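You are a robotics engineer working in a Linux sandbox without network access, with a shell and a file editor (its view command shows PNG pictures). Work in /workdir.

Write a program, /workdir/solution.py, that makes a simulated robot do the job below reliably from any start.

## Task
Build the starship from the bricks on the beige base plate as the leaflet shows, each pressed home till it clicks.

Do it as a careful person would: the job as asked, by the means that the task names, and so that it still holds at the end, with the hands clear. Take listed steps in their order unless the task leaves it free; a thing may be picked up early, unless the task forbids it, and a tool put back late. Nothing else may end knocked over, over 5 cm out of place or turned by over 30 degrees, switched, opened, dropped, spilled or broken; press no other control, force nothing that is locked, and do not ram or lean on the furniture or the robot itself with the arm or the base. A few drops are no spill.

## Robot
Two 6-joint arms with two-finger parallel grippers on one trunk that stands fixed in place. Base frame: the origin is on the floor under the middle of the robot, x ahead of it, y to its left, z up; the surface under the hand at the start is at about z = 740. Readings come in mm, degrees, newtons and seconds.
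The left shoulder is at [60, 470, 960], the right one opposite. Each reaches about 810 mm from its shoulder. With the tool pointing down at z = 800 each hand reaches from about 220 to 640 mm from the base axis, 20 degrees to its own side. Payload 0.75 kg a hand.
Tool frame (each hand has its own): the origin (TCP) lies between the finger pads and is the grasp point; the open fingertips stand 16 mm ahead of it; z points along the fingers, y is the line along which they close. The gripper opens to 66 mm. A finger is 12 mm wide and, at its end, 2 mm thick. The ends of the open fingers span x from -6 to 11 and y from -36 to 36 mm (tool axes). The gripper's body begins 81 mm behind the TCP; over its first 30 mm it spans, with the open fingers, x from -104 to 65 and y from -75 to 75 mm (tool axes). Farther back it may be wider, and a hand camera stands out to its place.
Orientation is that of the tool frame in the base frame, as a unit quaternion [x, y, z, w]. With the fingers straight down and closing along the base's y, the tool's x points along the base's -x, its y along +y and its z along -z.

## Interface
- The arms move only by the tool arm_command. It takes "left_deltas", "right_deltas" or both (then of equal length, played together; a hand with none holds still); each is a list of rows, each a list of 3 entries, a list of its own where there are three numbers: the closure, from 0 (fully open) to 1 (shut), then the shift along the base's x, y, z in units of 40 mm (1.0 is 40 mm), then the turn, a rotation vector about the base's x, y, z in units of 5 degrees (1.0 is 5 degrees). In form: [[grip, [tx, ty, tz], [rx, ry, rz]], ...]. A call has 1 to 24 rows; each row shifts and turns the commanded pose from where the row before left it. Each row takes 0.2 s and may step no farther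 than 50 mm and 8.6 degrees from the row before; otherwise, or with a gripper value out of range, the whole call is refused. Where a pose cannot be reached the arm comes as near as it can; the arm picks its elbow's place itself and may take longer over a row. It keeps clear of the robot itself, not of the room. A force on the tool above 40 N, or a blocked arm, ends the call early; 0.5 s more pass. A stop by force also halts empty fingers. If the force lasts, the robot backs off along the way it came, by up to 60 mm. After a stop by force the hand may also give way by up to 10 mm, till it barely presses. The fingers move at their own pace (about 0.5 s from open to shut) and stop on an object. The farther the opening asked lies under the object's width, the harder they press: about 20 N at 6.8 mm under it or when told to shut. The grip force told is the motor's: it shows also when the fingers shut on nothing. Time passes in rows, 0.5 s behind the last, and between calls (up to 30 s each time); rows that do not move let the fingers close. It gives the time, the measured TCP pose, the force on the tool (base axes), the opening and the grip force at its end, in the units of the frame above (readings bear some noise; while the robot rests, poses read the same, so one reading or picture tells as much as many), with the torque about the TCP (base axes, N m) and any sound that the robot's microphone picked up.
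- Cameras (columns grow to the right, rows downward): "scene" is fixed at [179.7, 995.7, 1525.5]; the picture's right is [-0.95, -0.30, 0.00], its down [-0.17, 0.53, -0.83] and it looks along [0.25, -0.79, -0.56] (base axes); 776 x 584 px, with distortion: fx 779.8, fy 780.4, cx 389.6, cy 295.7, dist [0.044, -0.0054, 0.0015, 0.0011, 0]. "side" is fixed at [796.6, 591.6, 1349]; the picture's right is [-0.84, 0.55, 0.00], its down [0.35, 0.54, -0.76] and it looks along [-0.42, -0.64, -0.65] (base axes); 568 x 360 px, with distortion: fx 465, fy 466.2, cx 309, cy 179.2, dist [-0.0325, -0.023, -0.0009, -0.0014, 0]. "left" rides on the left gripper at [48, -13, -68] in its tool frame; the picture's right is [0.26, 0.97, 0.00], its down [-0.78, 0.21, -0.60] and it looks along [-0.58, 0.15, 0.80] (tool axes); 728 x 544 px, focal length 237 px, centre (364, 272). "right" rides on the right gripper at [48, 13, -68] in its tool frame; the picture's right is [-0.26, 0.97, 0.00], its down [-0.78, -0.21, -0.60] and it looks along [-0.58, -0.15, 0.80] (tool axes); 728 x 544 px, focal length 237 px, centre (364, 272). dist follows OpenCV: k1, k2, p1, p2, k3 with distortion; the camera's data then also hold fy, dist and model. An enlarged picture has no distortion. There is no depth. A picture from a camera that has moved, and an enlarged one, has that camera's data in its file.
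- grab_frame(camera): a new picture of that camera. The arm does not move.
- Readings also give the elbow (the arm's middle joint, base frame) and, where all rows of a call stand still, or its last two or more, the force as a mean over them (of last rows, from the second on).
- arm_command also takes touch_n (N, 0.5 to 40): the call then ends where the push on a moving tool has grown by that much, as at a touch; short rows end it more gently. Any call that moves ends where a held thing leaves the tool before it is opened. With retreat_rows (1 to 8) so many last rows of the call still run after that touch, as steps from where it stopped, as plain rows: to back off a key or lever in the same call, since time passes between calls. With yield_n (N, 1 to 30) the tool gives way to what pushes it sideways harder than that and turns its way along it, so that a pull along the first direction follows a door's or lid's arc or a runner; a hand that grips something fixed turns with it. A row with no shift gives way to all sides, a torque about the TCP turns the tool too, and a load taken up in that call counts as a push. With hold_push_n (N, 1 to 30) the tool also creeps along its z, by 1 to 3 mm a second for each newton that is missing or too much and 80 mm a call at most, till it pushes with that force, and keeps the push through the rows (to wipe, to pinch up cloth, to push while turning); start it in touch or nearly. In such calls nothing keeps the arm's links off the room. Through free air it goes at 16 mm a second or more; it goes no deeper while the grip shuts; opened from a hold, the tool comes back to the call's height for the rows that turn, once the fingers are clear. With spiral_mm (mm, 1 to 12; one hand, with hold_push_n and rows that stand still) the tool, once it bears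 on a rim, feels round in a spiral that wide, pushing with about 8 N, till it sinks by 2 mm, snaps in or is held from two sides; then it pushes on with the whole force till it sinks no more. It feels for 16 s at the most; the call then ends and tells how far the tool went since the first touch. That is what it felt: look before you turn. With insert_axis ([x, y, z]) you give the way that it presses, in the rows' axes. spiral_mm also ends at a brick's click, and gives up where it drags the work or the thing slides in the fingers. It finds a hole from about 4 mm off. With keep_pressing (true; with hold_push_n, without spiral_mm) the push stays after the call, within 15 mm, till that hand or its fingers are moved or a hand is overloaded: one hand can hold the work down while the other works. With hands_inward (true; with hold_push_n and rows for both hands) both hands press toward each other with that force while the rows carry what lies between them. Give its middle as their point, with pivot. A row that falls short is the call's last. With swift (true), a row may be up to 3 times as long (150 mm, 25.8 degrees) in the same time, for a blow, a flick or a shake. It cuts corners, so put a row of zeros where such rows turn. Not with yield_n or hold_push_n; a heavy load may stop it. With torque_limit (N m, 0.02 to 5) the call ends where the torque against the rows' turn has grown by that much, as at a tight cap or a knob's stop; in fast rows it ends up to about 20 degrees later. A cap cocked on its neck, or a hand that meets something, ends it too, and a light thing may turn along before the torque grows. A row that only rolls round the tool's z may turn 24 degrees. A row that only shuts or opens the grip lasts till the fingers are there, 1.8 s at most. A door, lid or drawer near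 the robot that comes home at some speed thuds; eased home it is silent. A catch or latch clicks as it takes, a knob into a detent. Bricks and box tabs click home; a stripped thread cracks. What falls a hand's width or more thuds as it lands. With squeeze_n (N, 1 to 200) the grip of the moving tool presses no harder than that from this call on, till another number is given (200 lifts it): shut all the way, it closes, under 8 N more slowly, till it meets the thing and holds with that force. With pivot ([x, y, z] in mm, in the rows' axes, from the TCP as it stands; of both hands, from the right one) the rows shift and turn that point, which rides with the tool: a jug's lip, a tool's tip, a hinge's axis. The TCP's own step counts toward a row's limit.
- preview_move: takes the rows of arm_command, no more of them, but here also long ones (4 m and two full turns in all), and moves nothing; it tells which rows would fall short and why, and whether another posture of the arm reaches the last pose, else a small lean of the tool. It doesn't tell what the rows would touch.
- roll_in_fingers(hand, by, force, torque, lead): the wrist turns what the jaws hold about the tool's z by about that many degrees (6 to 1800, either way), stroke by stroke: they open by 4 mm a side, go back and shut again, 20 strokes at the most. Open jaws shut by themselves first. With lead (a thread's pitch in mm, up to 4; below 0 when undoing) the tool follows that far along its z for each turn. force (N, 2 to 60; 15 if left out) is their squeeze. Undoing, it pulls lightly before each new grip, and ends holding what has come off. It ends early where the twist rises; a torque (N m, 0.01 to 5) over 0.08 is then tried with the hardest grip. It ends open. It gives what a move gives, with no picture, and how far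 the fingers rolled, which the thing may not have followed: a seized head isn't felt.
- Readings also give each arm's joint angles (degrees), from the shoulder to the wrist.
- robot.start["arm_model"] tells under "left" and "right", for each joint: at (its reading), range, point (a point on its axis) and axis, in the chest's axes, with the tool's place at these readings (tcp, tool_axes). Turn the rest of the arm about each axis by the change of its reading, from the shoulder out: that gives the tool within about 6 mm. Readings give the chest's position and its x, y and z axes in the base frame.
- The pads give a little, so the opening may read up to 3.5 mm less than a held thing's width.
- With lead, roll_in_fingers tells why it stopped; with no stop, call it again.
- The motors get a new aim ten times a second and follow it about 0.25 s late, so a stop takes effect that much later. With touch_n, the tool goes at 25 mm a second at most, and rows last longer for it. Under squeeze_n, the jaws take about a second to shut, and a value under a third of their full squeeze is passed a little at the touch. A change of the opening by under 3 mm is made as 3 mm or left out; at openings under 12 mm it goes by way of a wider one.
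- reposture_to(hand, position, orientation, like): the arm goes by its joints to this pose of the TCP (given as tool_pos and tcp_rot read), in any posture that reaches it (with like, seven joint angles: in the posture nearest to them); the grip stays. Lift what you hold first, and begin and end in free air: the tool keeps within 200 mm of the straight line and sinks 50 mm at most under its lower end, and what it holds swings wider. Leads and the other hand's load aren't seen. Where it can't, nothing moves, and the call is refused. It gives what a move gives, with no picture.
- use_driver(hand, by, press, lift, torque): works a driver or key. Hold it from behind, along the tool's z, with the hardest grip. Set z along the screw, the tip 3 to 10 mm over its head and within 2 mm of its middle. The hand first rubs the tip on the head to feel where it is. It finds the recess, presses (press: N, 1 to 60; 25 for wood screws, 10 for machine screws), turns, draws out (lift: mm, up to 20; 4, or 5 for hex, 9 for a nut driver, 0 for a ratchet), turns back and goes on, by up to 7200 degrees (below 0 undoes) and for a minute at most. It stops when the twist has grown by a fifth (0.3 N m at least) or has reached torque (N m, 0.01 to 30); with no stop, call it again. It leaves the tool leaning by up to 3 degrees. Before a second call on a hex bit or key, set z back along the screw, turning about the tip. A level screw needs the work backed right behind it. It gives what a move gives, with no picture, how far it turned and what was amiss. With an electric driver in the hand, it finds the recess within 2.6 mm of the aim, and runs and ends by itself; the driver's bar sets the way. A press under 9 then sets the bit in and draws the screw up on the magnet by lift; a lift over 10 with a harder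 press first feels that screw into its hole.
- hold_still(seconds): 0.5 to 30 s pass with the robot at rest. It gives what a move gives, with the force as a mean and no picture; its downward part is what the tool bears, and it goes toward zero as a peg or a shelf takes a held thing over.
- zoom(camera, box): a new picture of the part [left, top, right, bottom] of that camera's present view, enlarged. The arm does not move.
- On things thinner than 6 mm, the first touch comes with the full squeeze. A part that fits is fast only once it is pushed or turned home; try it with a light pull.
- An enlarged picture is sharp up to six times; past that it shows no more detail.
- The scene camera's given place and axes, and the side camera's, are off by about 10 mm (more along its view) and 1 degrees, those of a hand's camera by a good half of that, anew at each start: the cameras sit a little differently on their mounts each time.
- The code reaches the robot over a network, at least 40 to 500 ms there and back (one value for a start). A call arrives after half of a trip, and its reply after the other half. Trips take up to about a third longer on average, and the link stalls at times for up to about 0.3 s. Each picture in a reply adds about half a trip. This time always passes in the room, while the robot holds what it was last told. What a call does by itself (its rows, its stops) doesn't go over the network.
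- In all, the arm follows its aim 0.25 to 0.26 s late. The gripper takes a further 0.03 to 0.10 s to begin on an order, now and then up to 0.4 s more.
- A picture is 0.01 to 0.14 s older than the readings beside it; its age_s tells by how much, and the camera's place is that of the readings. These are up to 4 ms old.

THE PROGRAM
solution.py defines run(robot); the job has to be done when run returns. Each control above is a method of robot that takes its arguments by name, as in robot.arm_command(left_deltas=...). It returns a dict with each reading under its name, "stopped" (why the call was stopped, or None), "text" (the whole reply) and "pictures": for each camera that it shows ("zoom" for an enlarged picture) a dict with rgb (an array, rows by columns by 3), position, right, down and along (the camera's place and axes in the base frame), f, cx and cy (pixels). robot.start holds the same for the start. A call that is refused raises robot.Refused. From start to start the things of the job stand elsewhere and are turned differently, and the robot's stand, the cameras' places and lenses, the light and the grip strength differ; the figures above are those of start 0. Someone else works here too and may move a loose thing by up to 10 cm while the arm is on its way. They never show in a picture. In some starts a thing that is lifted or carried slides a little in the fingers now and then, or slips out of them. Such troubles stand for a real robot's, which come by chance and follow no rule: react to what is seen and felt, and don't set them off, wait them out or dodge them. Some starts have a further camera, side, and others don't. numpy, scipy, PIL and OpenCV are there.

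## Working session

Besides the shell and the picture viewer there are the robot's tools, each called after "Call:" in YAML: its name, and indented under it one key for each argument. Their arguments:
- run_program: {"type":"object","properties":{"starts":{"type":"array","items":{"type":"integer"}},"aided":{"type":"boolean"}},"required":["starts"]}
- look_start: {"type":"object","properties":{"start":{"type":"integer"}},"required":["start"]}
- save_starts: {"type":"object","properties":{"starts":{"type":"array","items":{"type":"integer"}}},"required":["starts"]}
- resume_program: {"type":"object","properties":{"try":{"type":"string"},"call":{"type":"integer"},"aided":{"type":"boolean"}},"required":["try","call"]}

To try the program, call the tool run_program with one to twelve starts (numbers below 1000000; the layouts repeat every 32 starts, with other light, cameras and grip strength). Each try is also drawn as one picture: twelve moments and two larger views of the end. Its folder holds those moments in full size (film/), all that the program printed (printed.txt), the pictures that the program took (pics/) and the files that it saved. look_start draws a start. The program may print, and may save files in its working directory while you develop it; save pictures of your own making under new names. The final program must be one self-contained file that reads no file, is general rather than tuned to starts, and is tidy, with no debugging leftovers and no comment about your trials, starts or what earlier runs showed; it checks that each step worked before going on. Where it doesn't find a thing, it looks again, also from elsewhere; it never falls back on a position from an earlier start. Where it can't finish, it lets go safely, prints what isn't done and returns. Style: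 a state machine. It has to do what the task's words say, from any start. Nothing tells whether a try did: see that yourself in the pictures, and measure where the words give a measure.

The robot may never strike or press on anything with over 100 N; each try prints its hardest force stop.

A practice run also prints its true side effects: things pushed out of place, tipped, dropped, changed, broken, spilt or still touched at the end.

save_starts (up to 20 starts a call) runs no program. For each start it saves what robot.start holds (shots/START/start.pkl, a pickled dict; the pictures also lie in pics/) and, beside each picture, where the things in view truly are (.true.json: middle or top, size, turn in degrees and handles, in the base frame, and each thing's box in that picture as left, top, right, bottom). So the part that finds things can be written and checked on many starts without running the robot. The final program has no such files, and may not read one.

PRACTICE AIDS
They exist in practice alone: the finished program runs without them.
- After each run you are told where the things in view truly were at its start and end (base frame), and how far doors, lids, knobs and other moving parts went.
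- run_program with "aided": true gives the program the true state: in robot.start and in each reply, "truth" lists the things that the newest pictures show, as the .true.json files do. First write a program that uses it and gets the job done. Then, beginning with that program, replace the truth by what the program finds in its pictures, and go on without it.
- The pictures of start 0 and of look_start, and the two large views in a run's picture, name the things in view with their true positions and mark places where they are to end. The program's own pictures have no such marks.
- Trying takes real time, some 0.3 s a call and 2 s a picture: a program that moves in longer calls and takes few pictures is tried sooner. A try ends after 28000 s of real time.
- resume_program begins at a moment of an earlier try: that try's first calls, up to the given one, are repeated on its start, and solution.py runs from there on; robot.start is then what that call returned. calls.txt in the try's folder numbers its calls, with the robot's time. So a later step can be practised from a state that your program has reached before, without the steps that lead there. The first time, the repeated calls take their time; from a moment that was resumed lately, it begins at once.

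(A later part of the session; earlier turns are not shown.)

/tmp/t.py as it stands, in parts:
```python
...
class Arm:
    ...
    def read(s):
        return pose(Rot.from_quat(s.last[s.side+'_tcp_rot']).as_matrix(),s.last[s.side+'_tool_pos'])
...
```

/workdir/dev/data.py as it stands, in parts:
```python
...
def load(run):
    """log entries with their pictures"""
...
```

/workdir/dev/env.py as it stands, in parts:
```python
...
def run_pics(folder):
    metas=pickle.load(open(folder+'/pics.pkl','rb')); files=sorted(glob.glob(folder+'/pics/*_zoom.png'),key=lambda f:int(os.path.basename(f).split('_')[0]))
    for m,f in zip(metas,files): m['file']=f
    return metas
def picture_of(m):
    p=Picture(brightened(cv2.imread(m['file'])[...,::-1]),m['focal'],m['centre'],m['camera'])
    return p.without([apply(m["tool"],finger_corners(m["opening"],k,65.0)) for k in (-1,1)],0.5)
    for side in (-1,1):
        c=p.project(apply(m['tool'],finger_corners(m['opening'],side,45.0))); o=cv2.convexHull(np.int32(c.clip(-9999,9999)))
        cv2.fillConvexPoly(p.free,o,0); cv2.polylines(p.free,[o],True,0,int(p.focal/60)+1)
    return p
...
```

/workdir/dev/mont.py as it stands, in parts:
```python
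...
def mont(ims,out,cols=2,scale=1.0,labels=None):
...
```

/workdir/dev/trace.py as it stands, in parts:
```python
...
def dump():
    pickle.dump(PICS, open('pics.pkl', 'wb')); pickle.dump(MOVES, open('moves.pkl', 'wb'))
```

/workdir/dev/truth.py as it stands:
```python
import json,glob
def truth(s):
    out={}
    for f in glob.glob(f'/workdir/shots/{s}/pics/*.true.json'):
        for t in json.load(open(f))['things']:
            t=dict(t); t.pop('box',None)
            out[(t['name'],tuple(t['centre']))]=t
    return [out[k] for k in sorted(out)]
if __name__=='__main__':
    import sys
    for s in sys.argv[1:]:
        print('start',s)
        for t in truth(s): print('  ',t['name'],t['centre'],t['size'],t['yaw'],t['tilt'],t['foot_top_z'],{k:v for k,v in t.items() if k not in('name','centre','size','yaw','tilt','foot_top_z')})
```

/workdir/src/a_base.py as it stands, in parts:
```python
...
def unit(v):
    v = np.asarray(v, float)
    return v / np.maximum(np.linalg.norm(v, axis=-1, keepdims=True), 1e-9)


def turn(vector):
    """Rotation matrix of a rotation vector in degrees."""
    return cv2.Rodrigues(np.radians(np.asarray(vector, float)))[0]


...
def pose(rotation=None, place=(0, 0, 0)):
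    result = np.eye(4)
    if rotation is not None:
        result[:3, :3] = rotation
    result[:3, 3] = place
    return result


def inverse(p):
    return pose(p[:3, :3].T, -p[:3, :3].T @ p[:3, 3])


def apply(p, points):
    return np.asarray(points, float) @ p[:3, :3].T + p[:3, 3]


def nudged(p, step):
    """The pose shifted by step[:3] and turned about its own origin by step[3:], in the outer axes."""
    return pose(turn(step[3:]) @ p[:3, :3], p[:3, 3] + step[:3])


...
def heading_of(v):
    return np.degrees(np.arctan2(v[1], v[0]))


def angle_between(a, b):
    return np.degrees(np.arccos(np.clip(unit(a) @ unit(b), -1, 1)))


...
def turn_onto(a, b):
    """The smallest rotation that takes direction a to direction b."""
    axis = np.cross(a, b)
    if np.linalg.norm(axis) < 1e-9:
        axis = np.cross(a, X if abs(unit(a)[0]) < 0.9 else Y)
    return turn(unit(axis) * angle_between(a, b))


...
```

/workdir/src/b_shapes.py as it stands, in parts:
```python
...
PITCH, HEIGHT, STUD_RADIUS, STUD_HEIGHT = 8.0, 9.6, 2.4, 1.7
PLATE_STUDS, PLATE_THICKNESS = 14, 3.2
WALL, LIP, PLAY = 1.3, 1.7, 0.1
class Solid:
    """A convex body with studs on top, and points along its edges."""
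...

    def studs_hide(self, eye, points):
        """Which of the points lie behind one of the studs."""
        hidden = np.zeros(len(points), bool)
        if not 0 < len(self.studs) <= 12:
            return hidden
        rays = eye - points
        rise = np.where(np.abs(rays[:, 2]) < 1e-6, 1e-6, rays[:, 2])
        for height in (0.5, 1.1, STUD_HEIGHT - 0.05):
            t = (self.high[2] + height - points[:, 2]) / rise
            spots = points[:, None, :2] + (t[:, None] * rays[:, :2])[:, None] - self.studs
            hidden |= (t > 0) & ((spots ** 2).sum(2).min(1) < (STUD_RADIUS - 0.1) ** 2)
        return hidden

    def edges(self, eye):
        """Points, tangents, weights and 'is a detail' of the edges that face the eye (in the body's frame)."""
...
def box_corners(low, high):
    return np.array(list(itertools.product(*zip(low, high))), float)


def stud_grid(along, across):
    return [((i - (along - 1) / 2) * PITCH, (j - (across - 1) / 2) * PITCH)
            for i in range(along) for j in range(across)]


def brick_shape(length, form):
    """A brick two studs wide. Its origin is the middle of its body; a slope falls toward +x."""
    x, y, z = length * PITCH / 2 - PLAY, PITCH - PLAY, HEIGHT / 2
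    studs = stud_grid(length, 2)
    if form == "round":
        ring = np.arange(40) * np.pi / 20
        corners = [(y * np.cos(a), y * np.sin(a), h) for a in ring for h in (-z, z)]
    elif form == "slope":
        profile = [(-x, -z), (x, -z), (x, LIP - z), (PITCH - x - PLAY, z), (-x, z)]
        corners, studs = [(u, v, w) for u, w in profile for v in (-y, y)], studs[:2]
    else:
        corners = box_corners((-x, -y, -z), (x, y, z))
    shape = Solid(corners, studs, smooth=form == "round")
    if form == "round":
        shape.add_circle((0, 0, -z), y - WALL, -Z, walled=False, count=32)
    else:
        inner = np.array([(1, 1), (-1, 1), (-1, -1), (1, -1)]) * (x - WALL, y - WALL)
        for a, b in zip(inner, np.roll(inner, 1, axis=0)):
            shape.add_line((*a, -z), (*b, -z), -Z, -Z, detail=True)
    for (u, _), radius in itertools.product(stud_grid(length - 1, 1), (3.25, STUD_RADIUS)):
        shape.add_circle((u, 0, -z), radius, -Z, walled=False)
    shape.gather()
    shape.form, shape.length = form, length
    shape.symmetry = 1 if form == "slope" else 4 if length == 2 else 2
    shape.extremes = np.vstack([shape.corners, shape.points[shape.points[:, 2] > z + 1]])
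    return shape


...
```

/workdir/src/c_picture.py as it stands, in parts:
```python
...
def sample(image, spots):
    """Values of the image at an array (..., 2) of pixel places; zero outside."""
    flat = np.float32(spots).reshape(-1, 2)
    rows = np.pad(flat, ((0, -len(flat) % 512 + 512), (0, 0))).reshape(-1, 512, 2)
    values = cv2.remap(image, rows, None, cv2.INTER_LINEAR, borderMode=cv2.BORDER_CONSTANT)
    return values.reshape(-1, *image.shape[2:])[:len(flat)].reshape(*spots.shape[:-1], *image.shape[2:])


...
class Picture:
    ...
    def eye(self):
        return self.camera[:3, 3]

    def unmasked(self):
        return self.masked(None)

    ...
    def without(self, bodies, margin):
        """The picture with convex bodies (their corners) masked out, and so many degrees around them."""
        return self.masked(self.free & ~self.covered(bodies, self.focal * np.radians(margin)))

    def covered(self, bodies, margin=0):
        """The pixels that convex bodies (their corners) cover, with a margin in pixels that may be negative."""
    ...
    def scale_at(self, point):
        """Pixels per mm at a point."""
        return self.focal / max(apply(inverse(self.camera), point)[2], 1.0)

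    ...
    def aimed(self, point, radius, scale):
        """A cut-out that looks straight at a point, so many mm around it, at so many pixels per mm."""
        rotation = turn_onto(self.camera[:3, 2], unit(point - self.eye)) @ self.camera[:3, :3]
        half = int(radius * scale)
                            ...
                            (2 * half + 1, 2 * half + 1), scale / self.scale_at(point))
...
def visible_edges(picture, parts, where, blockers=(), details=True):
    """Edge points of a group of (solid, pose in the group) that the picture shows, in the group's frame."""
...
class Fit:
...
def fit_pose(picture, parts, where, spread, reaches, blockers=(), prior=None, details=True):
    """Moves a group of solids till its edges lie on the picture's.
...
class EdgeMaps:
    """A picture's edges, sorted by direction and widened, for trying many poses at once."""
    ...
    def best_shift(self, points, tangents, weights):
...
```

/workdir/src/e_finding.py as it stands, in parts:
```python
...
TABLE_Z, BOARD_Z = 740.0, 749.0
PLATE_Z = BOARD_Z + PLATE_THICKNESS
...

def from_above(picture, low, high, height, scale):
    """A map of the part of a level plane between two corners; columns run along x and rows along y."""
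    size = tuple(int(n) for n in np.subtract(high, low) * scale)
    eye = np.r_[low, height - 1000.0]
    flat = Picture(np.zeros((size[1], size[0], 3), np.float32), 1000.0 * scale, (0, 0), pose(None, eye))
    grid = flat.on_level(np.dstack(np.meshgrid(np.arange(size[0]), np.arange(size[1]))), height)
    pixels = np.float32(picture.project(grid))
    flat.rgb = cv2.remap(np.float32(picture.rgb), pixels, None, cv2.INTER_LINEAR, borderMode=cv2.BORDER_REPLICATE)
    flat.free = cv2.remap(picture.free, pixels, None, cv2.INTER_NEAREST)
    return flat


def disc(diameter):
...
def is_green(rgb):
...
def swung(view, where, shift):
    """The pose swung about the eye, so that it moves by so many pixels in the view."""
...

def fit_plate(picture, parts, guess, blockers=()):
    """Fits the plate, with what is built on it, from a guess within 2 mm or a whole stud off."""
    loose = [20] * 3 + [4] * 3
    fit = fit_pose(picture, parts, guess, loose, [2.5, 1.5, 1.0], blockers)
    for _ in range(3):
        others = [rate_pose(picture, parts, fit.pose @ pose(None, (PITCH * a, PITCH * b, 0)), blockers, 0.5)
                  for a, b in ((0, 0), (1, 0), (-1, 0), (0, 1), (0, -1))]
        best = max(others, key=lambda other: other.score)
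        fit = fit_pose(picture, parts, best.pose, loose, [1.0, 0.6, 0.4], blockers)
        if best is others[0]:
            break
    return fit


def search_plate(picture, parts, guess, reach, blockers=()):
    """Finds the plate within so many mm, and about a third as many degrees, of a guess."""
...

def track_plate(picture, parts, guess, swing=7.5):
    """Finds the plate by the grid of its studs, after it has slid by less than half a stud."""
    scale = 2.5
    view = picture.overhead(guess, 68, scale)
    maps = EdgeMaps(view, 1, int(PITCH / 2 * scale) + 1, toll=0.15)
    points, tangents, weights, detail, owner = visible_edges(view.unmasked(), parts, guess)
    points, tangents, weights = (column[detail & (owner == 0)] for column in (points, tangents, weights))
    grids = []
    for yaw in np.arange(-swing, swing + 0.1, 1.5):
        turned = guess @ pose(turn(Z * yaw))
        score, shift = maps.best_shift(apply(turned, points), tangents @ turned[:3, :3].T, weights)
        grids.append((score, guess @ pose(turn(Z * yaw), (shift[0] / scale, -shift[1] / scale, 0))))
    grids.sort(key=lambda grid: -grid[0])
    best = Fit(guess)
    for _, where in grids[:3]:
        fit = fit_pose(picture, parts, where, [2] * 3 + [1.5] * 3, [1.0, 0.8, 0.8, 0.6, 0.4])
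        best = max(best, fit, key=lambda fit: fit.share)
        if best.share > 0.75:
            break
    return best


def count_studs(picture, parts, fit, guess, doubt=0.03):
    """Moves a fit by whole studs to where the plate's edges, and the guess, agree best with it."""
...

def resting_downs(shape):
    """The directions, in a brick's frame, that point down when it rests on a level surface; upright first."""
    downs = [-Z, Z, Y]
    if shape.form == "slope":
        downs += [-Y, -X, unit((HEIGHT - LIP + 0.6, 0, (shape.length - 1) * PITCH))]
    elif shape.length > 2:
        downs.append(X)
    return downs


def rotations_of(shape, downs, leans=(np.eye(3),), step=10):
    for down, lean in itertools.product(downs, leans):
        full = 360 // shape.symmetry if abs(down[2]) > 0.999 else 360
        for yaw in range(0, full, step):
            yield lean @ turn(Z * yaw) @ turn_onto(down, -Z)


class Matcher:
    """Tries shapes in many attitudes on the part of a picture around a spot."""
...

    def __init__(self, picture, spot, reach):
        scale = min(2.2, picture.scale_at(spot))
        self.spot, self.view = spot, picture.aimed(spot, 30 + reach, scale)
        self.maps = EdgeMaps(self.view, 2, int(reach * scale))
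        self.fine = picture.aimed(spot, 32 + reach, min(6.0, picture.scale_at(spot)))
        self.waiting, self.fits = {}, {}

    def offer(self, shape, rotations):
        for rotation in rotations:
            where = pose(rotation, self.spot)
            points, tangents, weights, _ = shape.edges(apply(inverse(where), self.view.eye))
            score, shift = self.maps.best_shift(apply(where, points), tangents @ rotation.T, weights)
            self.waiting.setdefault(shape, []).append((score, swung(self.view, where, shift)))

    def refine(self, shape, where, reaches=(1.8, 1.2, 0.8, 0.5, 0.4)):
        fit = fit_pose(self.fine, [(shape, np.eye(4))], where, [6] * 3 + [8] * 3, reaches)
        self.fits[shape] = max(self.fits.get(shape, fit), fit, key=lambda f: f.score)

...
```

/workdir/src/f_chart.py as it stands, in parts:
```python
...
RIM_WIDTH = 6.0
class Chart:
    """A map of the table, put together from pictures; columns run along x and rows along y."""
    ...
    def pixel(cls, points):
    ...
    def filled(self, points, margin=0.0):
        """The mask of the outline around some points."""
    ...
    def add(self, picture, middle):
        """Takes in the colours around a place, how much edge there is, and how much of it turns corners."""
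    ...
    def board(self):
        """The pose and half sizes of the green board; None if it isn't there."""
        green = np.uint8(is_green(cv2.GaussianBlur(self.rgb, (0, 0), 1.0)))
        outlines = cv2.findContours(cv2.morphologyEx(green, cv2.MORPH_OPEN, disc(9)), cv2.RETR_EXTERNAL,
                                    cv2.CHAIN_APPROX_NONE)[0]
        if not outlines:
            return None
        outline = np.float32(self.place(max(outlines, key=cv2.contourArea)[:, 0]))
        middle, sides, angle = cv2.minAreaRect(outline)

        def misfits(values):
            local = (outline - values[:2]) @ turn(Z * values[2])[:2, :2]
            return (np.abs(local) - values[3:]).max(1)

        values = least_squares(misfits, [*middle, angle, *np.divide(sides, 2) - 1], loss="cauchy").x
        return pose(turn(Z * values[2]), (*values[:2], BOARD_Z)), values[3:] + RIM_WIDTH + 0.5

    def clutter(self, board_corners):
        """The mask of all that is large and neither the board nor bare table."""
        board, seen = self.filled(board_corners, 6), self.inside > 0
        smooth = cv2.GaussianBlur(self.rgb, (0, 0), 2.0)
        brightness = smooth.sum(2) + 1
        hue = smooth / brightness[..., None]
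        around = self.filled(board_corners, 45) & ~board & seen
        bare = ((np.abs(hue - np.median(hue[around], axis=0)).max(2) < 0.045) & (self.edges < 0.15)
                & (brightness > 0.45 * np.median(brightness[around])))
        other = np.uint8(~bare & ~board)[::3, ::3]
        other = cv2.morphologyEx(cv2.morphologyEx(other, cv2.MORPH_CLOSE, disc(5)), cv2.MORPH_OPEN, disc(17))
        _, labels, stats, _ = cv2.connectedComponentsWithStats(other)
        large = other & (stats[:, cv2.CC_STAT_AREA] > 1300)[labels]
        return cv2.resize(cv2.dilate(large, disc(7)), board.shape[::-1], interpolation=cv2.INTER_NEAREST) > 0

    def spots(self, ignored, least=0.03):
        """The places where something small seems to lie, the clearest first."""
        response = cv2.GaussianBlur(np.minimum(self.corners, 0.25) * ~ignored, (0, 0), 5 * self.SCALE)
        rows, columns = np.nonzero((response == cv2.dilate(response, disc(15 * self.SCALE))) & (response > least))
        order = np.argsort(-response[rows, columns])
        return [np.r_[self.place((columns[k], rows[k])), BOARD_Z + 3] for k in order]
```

View /tmp/v.png

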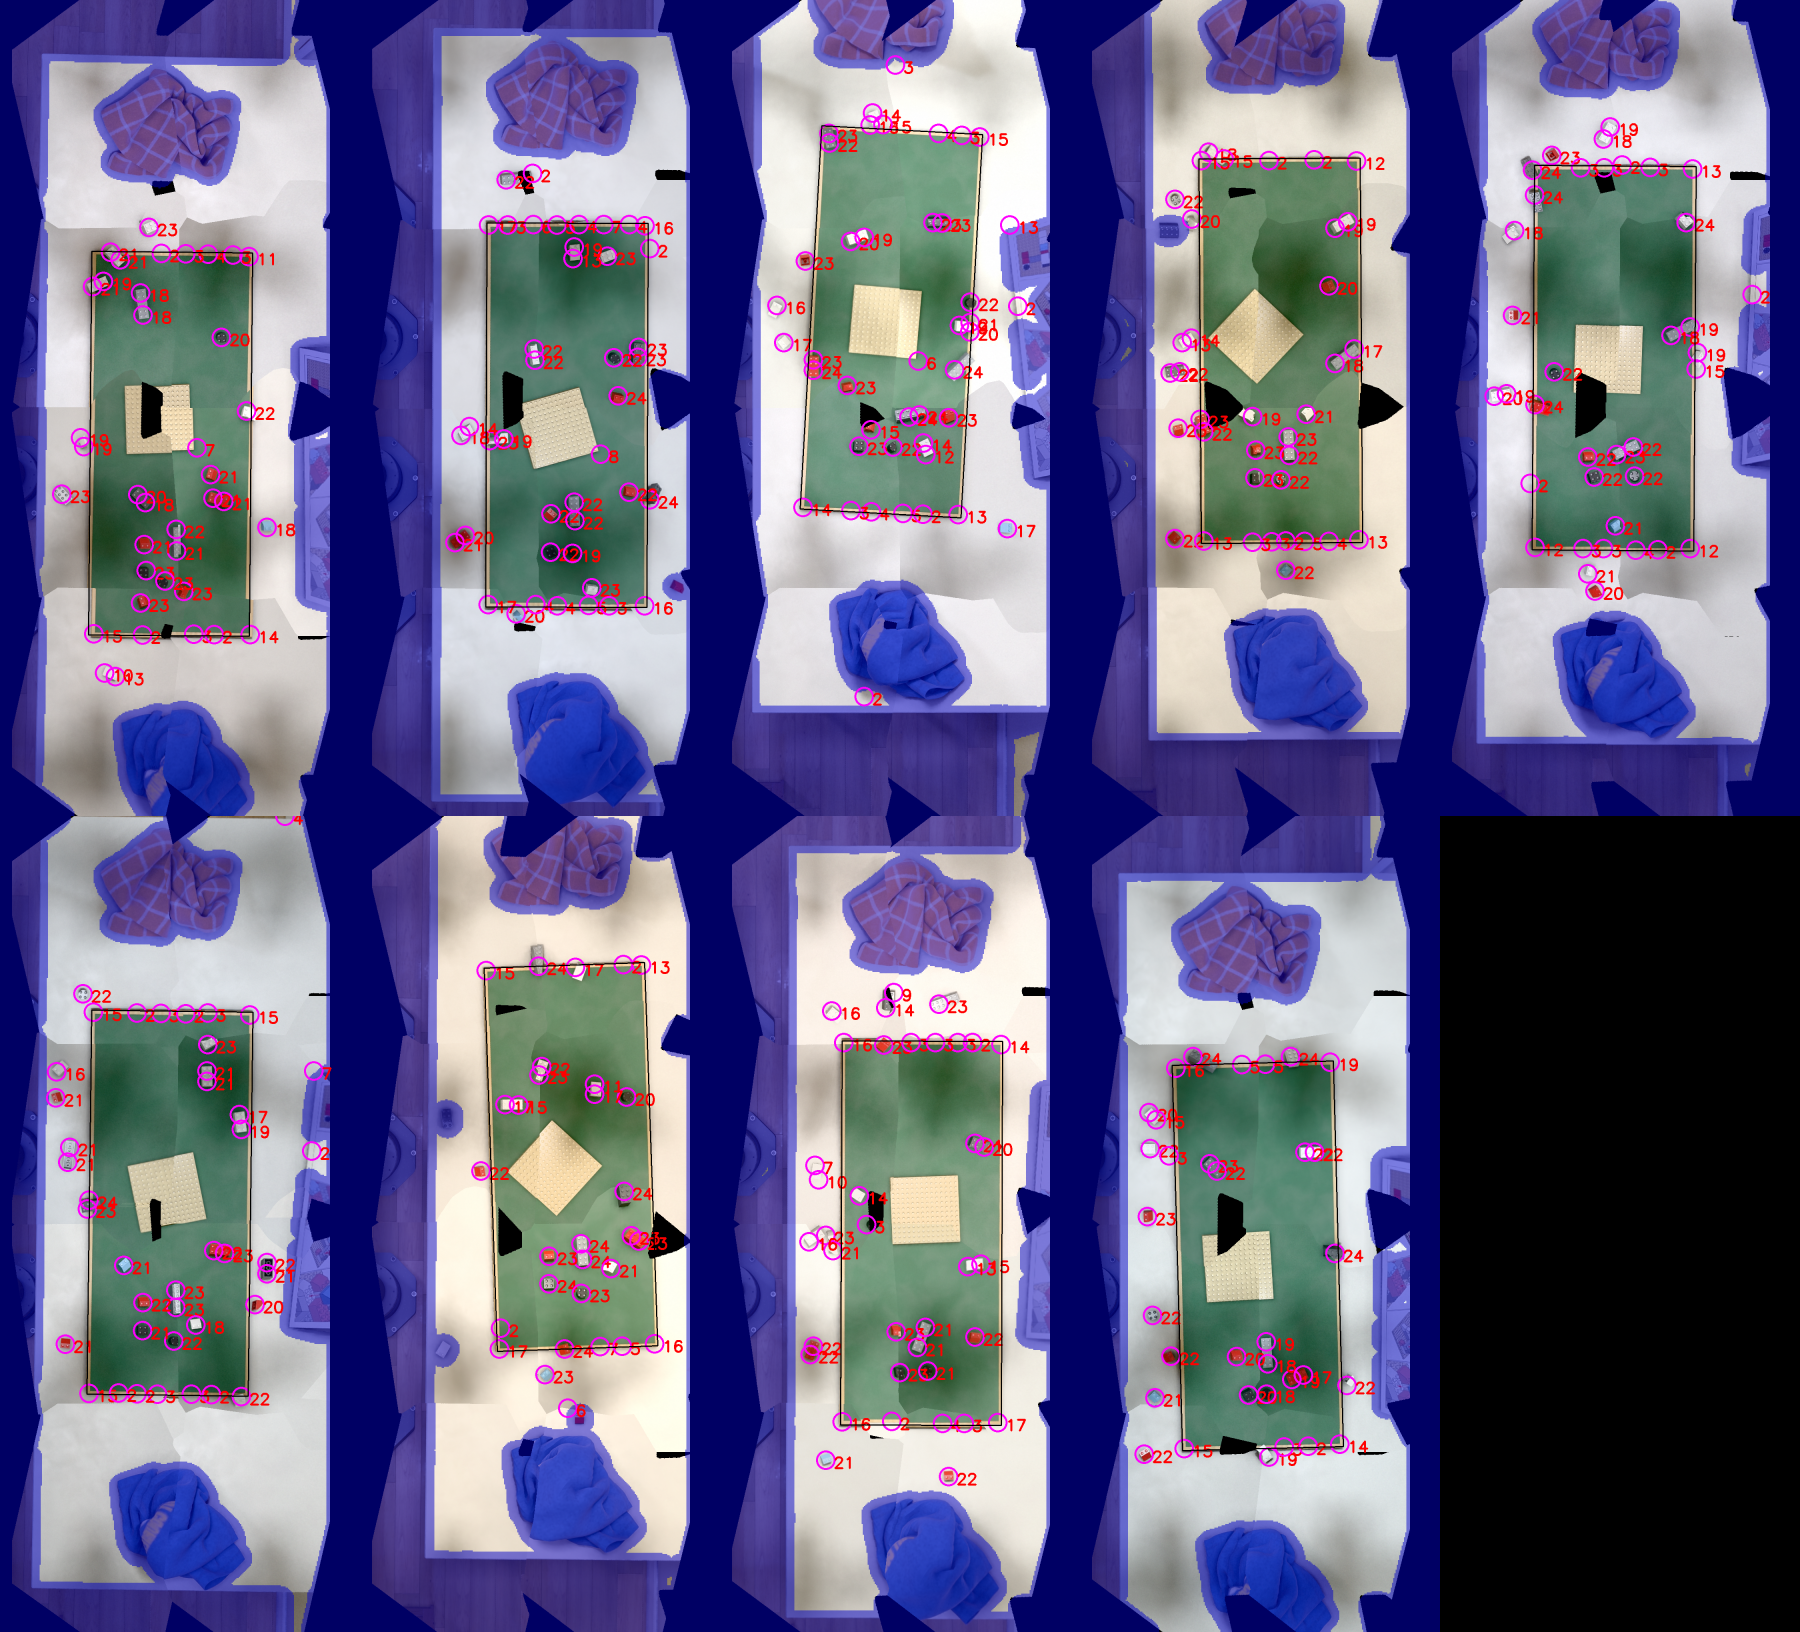

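```bash
cd /workdir; python3 - <<'E'
p='src/f_chart.py'; s=open(p).read()
a=s.index("        values = least_squares(misfits"); 
s=s[:a]+'''        values = least_squares(misfits, [*middle, angle, *np.divide(sides, 2) - 1], loss="cauchy").x
        quarters = round(values[2] / 90)
        return (pose(turn(Z * (values[2] - 90 * quarters)), (*values[:2], BOARD_Z)),
                np.roll(values[3:], quarters) + RIM_WIDTH + 0.5)

    def clutter(self, board_corners):
        """The mask of all that is large and neither the board nor bare table."""
        board, seen = self.filled(board_corners, 6), self.inside > 0
        smooth = cv2.GaussianBlur(self.rgb, (0, 0), 2.0)
        brightness = smooth.sum(2) + 1
        hue = smooth / brightness[..., None]
        around = self.filled(board_corners, 45) & ~board & seen
        bare = ((np.abs(hue - np.median(hue[around], axis=0)).max(2) < 0.045) & (self.edges < 0.15)
                & (brightness > 0.45 * np.median(brightness[around])))
        other = np.uint8(~bare & ~board)[::3, ::3]
        for operation, size in ((cv2.MORPH_CLOSE, 5), (cv2.MORPH_OPEN, 27), (cv2.MORPH_CLOSE, 27), (cv2.MORPH_DILATE, 9)):
            other = cv2.morphologyEx(other, operation, disc(size))
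        _, labels, stats, _ = cv2.connectedComponentsWithStats(other)
        large = other & (stats[:, cv2.CC_STAT_AREA] > 2500)[labels]
        return (cv2.resize(large, board.shape[::-1], interpolation=cv2.INTER_NEAREST) > 0) & ~board

    def spots(self, ignored, least):
        """The places where something small seems to lie, the clearest first."""
        response = cv2.GaussianBlur(np.minimum(self.corners, 0.25) * ~ignored, (0, 0), 6.5 * self.SCALE)
        rows, columns = np.nonzero((response == cv2.dilate(response, disc(15 * self.SCALE))) & (response > least))
        order = np.argsort(-response[rows, columns])
        return [np.r_[self.place((columns[k], rows[k])), BOARD_Z + 3] for k in order]


class Relief:
    """The heights of what stands around a place, to tell where there is room for the hand."""
    RADIUS = 170
    MARGINS, PENALTIES = (0.0, 1.4, 3.4), (30.0, 5.0, 1.5)

    def __init__(self, ground, middle, solids):
        half = int(self.RADIUS * Chart.SCALE)
        column, row = np.int32(Chart.pixel(middle))
        self.corner = np.array([column - half, row - half])
        shift = np.float32([[1, 0, -self.corner[0]], [0, 1, -self.corner[1]]])
        self.heights = cv2.warpAffine(ground, shift, (2 * half, 2 * half), flags=cv2.INTER_NEAREST,
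                                      borderMode=cv2.BORDER_REPLICATE)
        for shape, where in solids:
            self.raise_by(shape, where)
        self.widened = [cv2.dilate(self.heights, disc(2 * margin * Chart.SCALE + 1)) for margin in self.MARGINS]

    def raise_by(self, shape, where):
        pixels = Chart.pixel(apply(where, shape.extremes)) - self.corner
        low, high = (np.int32(v).clip(0, len(self.heights)) for v in (pixels.min(0), pixels.max(0) + 2))
        if (high <= low).any():
            return
        grid = Chart.place(np.dstack(np.meshgrid(*map(np.arange, low, high))) + self.corner)
        normals = shape.outer[:, :3] @ where[:3, :3].T
        beside = grid @ normals[:, :2].T + shape.outer[:, 3] - normals @ where[:3, 3]
        upward = normals[:, 2] > 0.05
        top = (-beside[..., upward] / normals[upward, 2]).min(2)
        within = (beside + top[..., None] * normals[:, 2]).max(2) < 0.2
        part = self.heights[low[1]:high[1], low[0]:high[0]]
        part[within] = np.maximum(part, top)[within]

    def gaps(self, points, heights):
        pixels = np.int32(Chart.pixel(points) - self.corner + 0.5).clip(0, len(heights) - 1)
        return points[..., 2] - heights[pixels[..., 1], pixels[..., 0]]

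    def costs(self, tools, openings):
        """For each pose of the tool, how badly the hand fits in; below 20 it touches nothing."""
        local = HAND + np.reshape(openings, (-1, 1, 1)) / 2 * HAND_OPENS[:, None] * Y
        points = local @ tools[:, :3, :3].transpose(0, 2, 1) + tools[:, None, :3, 3]
        needed = np.where(HAND[:, 2] > -30, 0.9, 8.0)
        return sum(penalty * (needed - self.gaps(points, heights)).max(1).clip(0, 1.5)
                   for penalty, heights in zip(self.PENALTIES, self.widened))

    def drop(self, points):
        """How far a body with these points would sink till it rests."""
        return self.gaps(points, cv2.erode(self.heights, disc(7))).min()


# ---------------------------------------------------------------------------
# The starship, and what is known of the table
# ---------------------------------------------------------------------------


@dataclass(eq=False)
class Part:
    step: int
    colour: str
    shape: Solid
    cell: np.ndarray        # its pose on the plate

    def __str__(self):
        return f"the {self.colour} {self.shape.name} of step {self.step}"


def leaflet_part(step, colour, name, column, row, level, across=False):
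    """A part by its first column and row of studs. The nose points toward higher columns."""
    shape = SHAPES[name]
    studs = np.array((2, shape.length) if across else (shape.length, 2))
    middle = (np.array([column, row]) + studs / 2 - PLATE_STUDS / 2) * PITCH
    return Part(step, colour, shape, pose(turn(Z * 90 * across), (*middle, (level - 0.5) * HEIGHT)))


LEAFLET = [leaflet_part(*entry) for entry in (
    (2, "dark grey", "2x4", 2, 6, 1), (2, "dark grey", "2x4", 6, 6, 1),
    (3, "white", "2x3 slope", 10, 6, 1),
    (4, "white", "2x4", 2, 1, 1), (4, "white", "2x4", 2, 11, 1),
    (5, "red", "2x2 slope", 6, 1, 1), (5, "red", "2x2 slope", 6, 11, 1),
    (6, "grey", "2x6", 4, 1, 2, True), (6, "grey", "2x6", 4, 7, 2, True),
    (7, "white", "2x3", 6, 6, 2), (7, "black", "2x2", 2, 6, 2),
    (8, "white", "2x2 slope", 9, 6, 2),
    (9, "black", "round", 2, 1, 2), (9, "black", "round", 2, 11, 2),
    (10, "red", "2x4", 3, 6, 3),
    (11, "blue", "2x2 slope", 7, 6, 3),
    (12, "red", "2x2 slope", 4, 1, 3), (12, "red", "2x2 slope", 4, 11, 3),
    (13, "white", "2x3 slope", 3, 6, 4),
)]


@dataclass(eq=False)
class Brick:
    """A loose brick."""
    colour: str
    shape: Solid
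    pose: np.ndarray
    share: float = 1.0
    moves: int = 0                                  # how often it has been put down
    failed: list = field(default_factory=list)      # tool poses at which a grip on it has failed


def same_kind(a, b):
    return a.shape is b.shape and a.colour == b.colour


def colour_misfits(picture, shape, where):
    """For each colour of the set, how unlike it the brick at this pose looks (0 to 3)."""
    body, scale = [apply(where, shape.corners)], picture.scale_at(where[:3, 3])
    inner = picture.rgb[picture.covered(body, -1.2 * scale) & (picture.free > 0)].clip(1)
    around = picture.rgb[picture.covered(body, 22 * scale) & ~picture.covered(body, 6 * scale) & (picture.free > 0)]
    if min(len(inner), len(around)) < 20:
        return {part.colour: 0.0 for part in LEAFLET}
    green = is_green(around)
    paper = 1.85 * np.median(around[green, 1]) if green.mean() > 0.4 else np.percentile(around[~green, 1], 60)
    light = np.percentile(inner[:, 1], 60) ** 2 / (210 * max(paper, 1))
    red = np.clip((np.percentile(inner[:, 0] / inner[:, 1], 70) - 1.4) * 4, 0, 3) * (np.median(inner[:, 0]) > 45)
    blue = np.median(inner[:, 2] / inner[:, 0])

    def outside(low, high):
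        return red + min(4 * max(low - light, light - high, 0), 1.5)

    return {"red": 3 - red, "white": outside(0.6, 9) + np.clip((blue - 1.12) * 10, 0, 1), "grey": outside(0.15, 1.2),
            "dark grey": outside(0, 0.55), "black": outside(0, 0.5),
            "blue": outside(0.3, 9) + np.clip((1.2 - blue) * 10, 0, 1)}


class Scene:
    """The board, the plate with what is built on it, and the loose bricks."""

    def __init__(self, plate):
        self.plate, self.built, self.bricks = plate, [], []
        self.ground = np.full_like(Chart().inside, BOARD_Z)
        self.board = self.rim = self.clutter = None

    def take_over(self, chart):
        """Takes the board and the large things around it from a chart. Tells whether the board is there."""
        found = chart.board()
        if found is None:
            return False
        board, half = found
        corners = apply(board, box_corners((*-half, 0), (*half, 0))[::2])
        self.board, self.clutter, self.board_corners = chart.filled(corners), chart.clutter(corners), corners
        self.rim = cv2.morphologyEx(np.uint8(self.board), cv2.MORPH_GRADIENT, disc(3)) > 0
        rows, columns = np.indices(self.board.shape)
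        depth = (Chart.place(np.dstack([columns, rows])) - board[:2, 3]) @ board[:2, 0]
        standing = self.clutter & (depth > -half[0])
        rise = 1.45 * cv2.distanceTransform(np.uint8(standing), cv2.DIST_L2, 3) / Chart.SCALE
        rise = np.minimum(rise, np.where(depth > half[0] + 30, 300, 80))
        self.ground = np.float32(np.where(self.board, BOARD_Z, TABLE_Z + rise))
        return True

    def parts(self, *more):
        """The plate and what is built, as solids with their poses on the plate."""
        return [(PLATE, np.eye(4))] + [(part.shape, part.cell) for part in (*self.built, *more)]

    def solids(self, without=None):
        """All bricks, built or loose, with their poses in the base frame."""
        return ([(part.shape, levelled(self.plate) @ part.cell) for part in self.built]
                + [(brick.shape, brick.pose) for brick in self.bricks if brick is not without])

    def relief(self, middle, without=None):
        return Relief(self.ground, middle, [(PLATE, levelled(self.plate))] + self.solids(without))

    def ceiling(self, points):
        """The height above which a hand passes over everything at these places."""
        tallest = max([apply(where, shape.extremes)[:, 2].max() for shape, where in self.solids()] + [BOARD_Z + 25])
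        return np.maximum(sample(self.ground, Chart.pixel(points)), tallest)

    def taken(self):
        """The mask of the chart that the plate and the bricks cover."""
        chart = Chart()
        return np.any([chart.filled(apply(where, shape.corners))
                       for shape, where in [(PLATE, self.plate)] + self.solids()], axis=0)

    def free_spots(self):
        """Places where a brick can be put down, and how much level room (mm) there is around each."""
        free = np.uint8(~(self.taken() | self.clutter | self.rim))
        room = cv2.distanceTransform(free, cv2.DIST_L2, 3)[::18, ::18] / Chart.SCALE
        rows, columns = np.nonzero(room > 20)
        places = np.c_[Chart.place(18 * np.c_[columns, rows]), self.ground[18 * rows, 18 * columns]]
        return places, room[rows, columns]

    def identify(self, picture, spot, reach, known=None):
        """The brick that the picture shows within reach of a spot, or None. 'known' is the one expected there."""
        matcher = Matcher(picture, spot, reach, self.solids(known))
        if known is not None:
            matcher.refine(known.shape, known.pose, (3.0, 1.8, 1.2, 0.8, 0.5, 0.4))
        shape, fit = matcher.identify(SHAPES.values())
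        misfits = colour_misfits(matcher.fine, shape, fit.pose)
        kind = max((part for part in LEAFLET if part.shape in matcher.fits),
                   key=lambda part: matcher.fits[part.shape].score - 8 * misfits[part.colour])
        fit = matcher.fits[kind.shape]
        return Brick(kind.colour, kind.shape, fit.pose, fit.share) if fit.share > 0.55 and fit.score > 6 else None

    def rested(self, brick, eye, without=None):
        """The brick's pose, laid flat if it nearly is, and moved along the line of sight till it rests."""
        rotation, place = brick.pose[:3, :3], brick.pose[:3, 3]
        down = rotation @ nearest_down(brick.shape, -rotation[2])
        if angle_between(down, -Z) < 10:
            rotation = turn_onto(down, -Z) @ rotation
        drop = self.relief(place, without).drop(apply(pose(rotation, place), brick.shape.outline))
        sight = place - eye
        return pose(rotation, place - sight * drop / sight[2] * (abs(drop) < 0.03 * np.linalg.norm(sight) + 1))
'''
open(p,'w').write(s)

p='src/b_shapes.py'; s=open(p).read()
s=s.replace('''def brick_shape(length, form):''','''def complete(shape):
    """Adds the hull around a solid and its studs, and a sparse set of points on its edges."""
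    top = shape.high[2] + STUD_HEIGHT
    caps = [(x + STUD_RADIUS * np.cos(a), y + STUD_RADIUS * np.sin(a), top)
            for x, y in shape.studs for a in np.arange(8) * np.pi / 4]
    hull = ConvexHull(np.vstack([shape.corners, caps]))
    shape.extremes, shape.outer = hull.points[hull.vertices], np.unique(hull.equations.round(6), axis=0)
    shape.outline = np.vstack([shape.extremes, shape.points[~shape.detail]])
    return shape


def brick_shape(name, length, form):''')
a=s.index("    shape.form, shape.length = form, length")
s=s[:a]+'''    shape.name, shape.form, shape.length = name, form, length
    shape.symmetry = 1 if form == "slope" else 4 if length == 2 else 2
    shape.middle = np.array([0.5 - length if form == "slope" else 0.0, 0.0, 0.0])
    return complete(shape)


SHAPES = {name: brick_shape(name, length, form) for name, length, form in (
    ("2x2", 2, "box"), ("2x3", 3, "box"), ("2x4", 4, "box"), ("2x6", 6, "box"),
    ("2x2 slope", 2, "slope"), ("2x3 slope", 3, "slope"), ("round", 2, "round"))}
PLATE_HALF = PLATE_STUDS * PITCH / 2 - PLAY
PLATE = complete(Solid(box_corners((-PLATE_HALF, -PLATE_HALF, -PLATE_THICKNESS), (PLATE_HALF, PLATE_HALF, 0)),
                       stud_grid(PLATE_STUDS, PLATE_STUDS)))
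'''
s=s.replace('''    def studs_hide(''','''    def contains(self, point, margin=0.0):
        return (self.planes[:, :3] @ point + self.planes[:, 3]).max() < margin

    def studs_hide(''')
open(p,'w').write(s)

p='src/e_finding.py'; s=open(p).read()
s=s.replace('''def from_above(''','''def levelled(plate):
    return pose(turn(Z * heading_of(plate[:3, 0])), (*plate[:2, 3], PLATE_Z))


def from_above(''')
a=s.index("def fit_plate("); b=s.index("def track_plate(")
s=s[:a]+s[b:]
s=s.replace('''def resting_downs(shape):''','''def search_plate(picture, parts, guess, reach):
    """Finds the plate by its outline, within so many mm and about a third as many degrees of a guess."""
    scale = 1.6
    view = picture.aimed(guess[:3, 3], 85 + reach, scale)
    maps, found = EdgeMaps(view, 3, int(reach * scale)), []
    for yaw, lift in itertools.product(np.arange(-int(reach / 8), int(reach / 8) + 1) * 2.5, (-0.3, 0, 0.3)):
        where = nudged(guess, np.r_[lift * reach * unit(view.eye - guess[:3, 3]), 0, 0, yaw])
        points, tangents, weights, _, _ = visible_edges(view.unmasked(), parts, where, details=False)
        score, shift = maps.best_shift(apply(where, points), tangents @ where[:3, :3].T, weights)
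        found.append((score, swung(view, where, shift)))
    best, loose = Fit(guess), [20] * 3 + [4] * 3
    for _, where in sorted(found, key=lambda entry: -entry[0])[:3]:
        where = fit_pose(picture, parts, where, loose, [4, 2.5, 1.5], details=False).pose
        fit = fit_pose(picture, parts, where, loose, [2.5, 1.5, 1.0, 0.6, 0.4])
        if fit.share < 0.7:
            fit = max(fit, track_plate(picture, parts, where, 3.0), key=lambda f: f.score)
        best = max(best, count_studs(picture, parts, fit, where), key=lambda f: f.score)
        if best.share > 0.6 and best.outline > 0.7:
            break
    return best


def resting_downs(shape):''')
s=s.replace('''def rotations_of(''','''def nearest_down(shape, down):
    """The way of resting that is nearest to a direction in the brick's frame."""
    downs = [d * sign for d in resting_downs(shape) for sign in ([1] if shape.form == "slope" else [1, -1])]
    if shape.form == "round":
        downs.append(unit(down * (1, 1, 0)))
    elif shape.symmetry == 4:
        downs += [X, -X]
    return max(downs, key=lambda d: d @ down)


def rotations_of(''')
a=s.index("    def __init__(self, picture, spot, reach):"); b=s.index("    def offer(")
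s=s[:a]+'''    def __init__(self, picture, spot, reach, others):
        """others: the bricks, as (shape, pose), that are known already."""
        scale = min(2.2, picture.scale_at(spot), 36 / reach)
        self.others = [(s, where, 0.0) for s, where in others if np.linalg.norm(where[:3, 3] - spot) < 50 + reach]
        beside = [apply(where, s.corners) for s, where, _ in self.others
                  if np.linalg.norm(where[:2, 3] - spot[:2]) > s.high[0] + 2]
        self.spot, self.view = spot, picture.aimed(spot, 30 + reach, scale).without(beside, 0.0)
        self.maps = EdgeMaps(self.view, 2, int(reach * scale))
        self.fine = picture.aimed(spot, 32 + reach, min(7.0, picture.scale_at(spot)))
        self.waiting, self.fits = {}, {}

'''+s[b:]
s=s.replace('''where, [6] * 3 + [8] * 3, reaches)
''','''where, [6] * 3 + [8] * 3, reaches, self.others)
        if any(other.contains(apply(inverse(at), fit.pose[:3, 3]), 1.0) or shape.contains(apply(inverse(fit.pose), at[:3, 3]), 1.0)
               for other, at, _ in self.others):
            fit = Fit(where)
''')
open(p,'w').write(s)
E
cd dev; sed -i 's/Matcher(p,m\[.spot.\]+sh,12)/Matcher(p,m["spot"]+sh,12,[])/' s3.py; cat > s5.py <<'E'
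from env import *
ims=[]
for s in (1,2,9,11,12,13,17,18,26):
    M=run_pics(f'/workdir/runs/021_start{s}'); t=time.time(); c=Chart(); T=truth(s)
    plate=pickle.load(open(f'/workdir/runs/021_start{s}/plate.pkl','rb')); tp=[t for t in T if 'base' in t['name']][0]
    sh=plate[:2,3]-tp['centre'][:2]
    for m in M:
        if m['tag']=='cell': c.add(picture_of(m),m['cell'])
    S=Scene(plate); S.take_over(c)
    sp=c.spots(S.clutter|c.filled(apply(plate,PLATE.corners),8),0.05)
    d=np.array([min(np.linalg.norm(q[:2]-sh-t['centre'][:2]) for q in sp) for t in T if 'base' not in t['name']])
    print(s,'n',len(sp),'far',np.sort(d)[-4:].round(),'%.1fs'%(time.time()-t))
    pickle.dump((S.board,S.rim,S.clutter,S.ground,S.board_corners,sh),open(f'/tmp/scene{s}.pkl','wb'))
    im=np.uint8(c.rgb[...,::-1].clip(0,255)); cl=S.clutter; im[cl]=im[cl]//2+np.uint8(np.c_[np.full(cl.sum(),100),0*S.ground[cl],(S.ground[cl]-740).clip(0,120)])
    for q in sp: cv2.circle(im,tuple(np.int32(c.pixel(q))),22,(255,0,255),3)
    ims.append(im)
mont(ims[:9],'/tmp/v.png',9,0.24)
E
python3 s5.py
```

```text
1 n 26 far [ 7. 11. 17. 18.] 1.1s
2 n 28 far [10. 11. 13. 16.] 1.0s
9 n 26 far [ 8. 10. 10. 11.] 1.0s
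11 n 31 far [ 9. 12. 13. 16.] 1.0s
12 n 27 far [10. 10. 13. 15.] 1.0s
13 n 27 far [ 7.  8. 10. 10.] 1.0s
17 n 26 far [ 9.  9. 10. 15.] 1.0s
18 n 29 far [11. 12. 16. 55.] 0.9s
26 n 26 far [ 9.  9. 16. 16.] 0.9s
```

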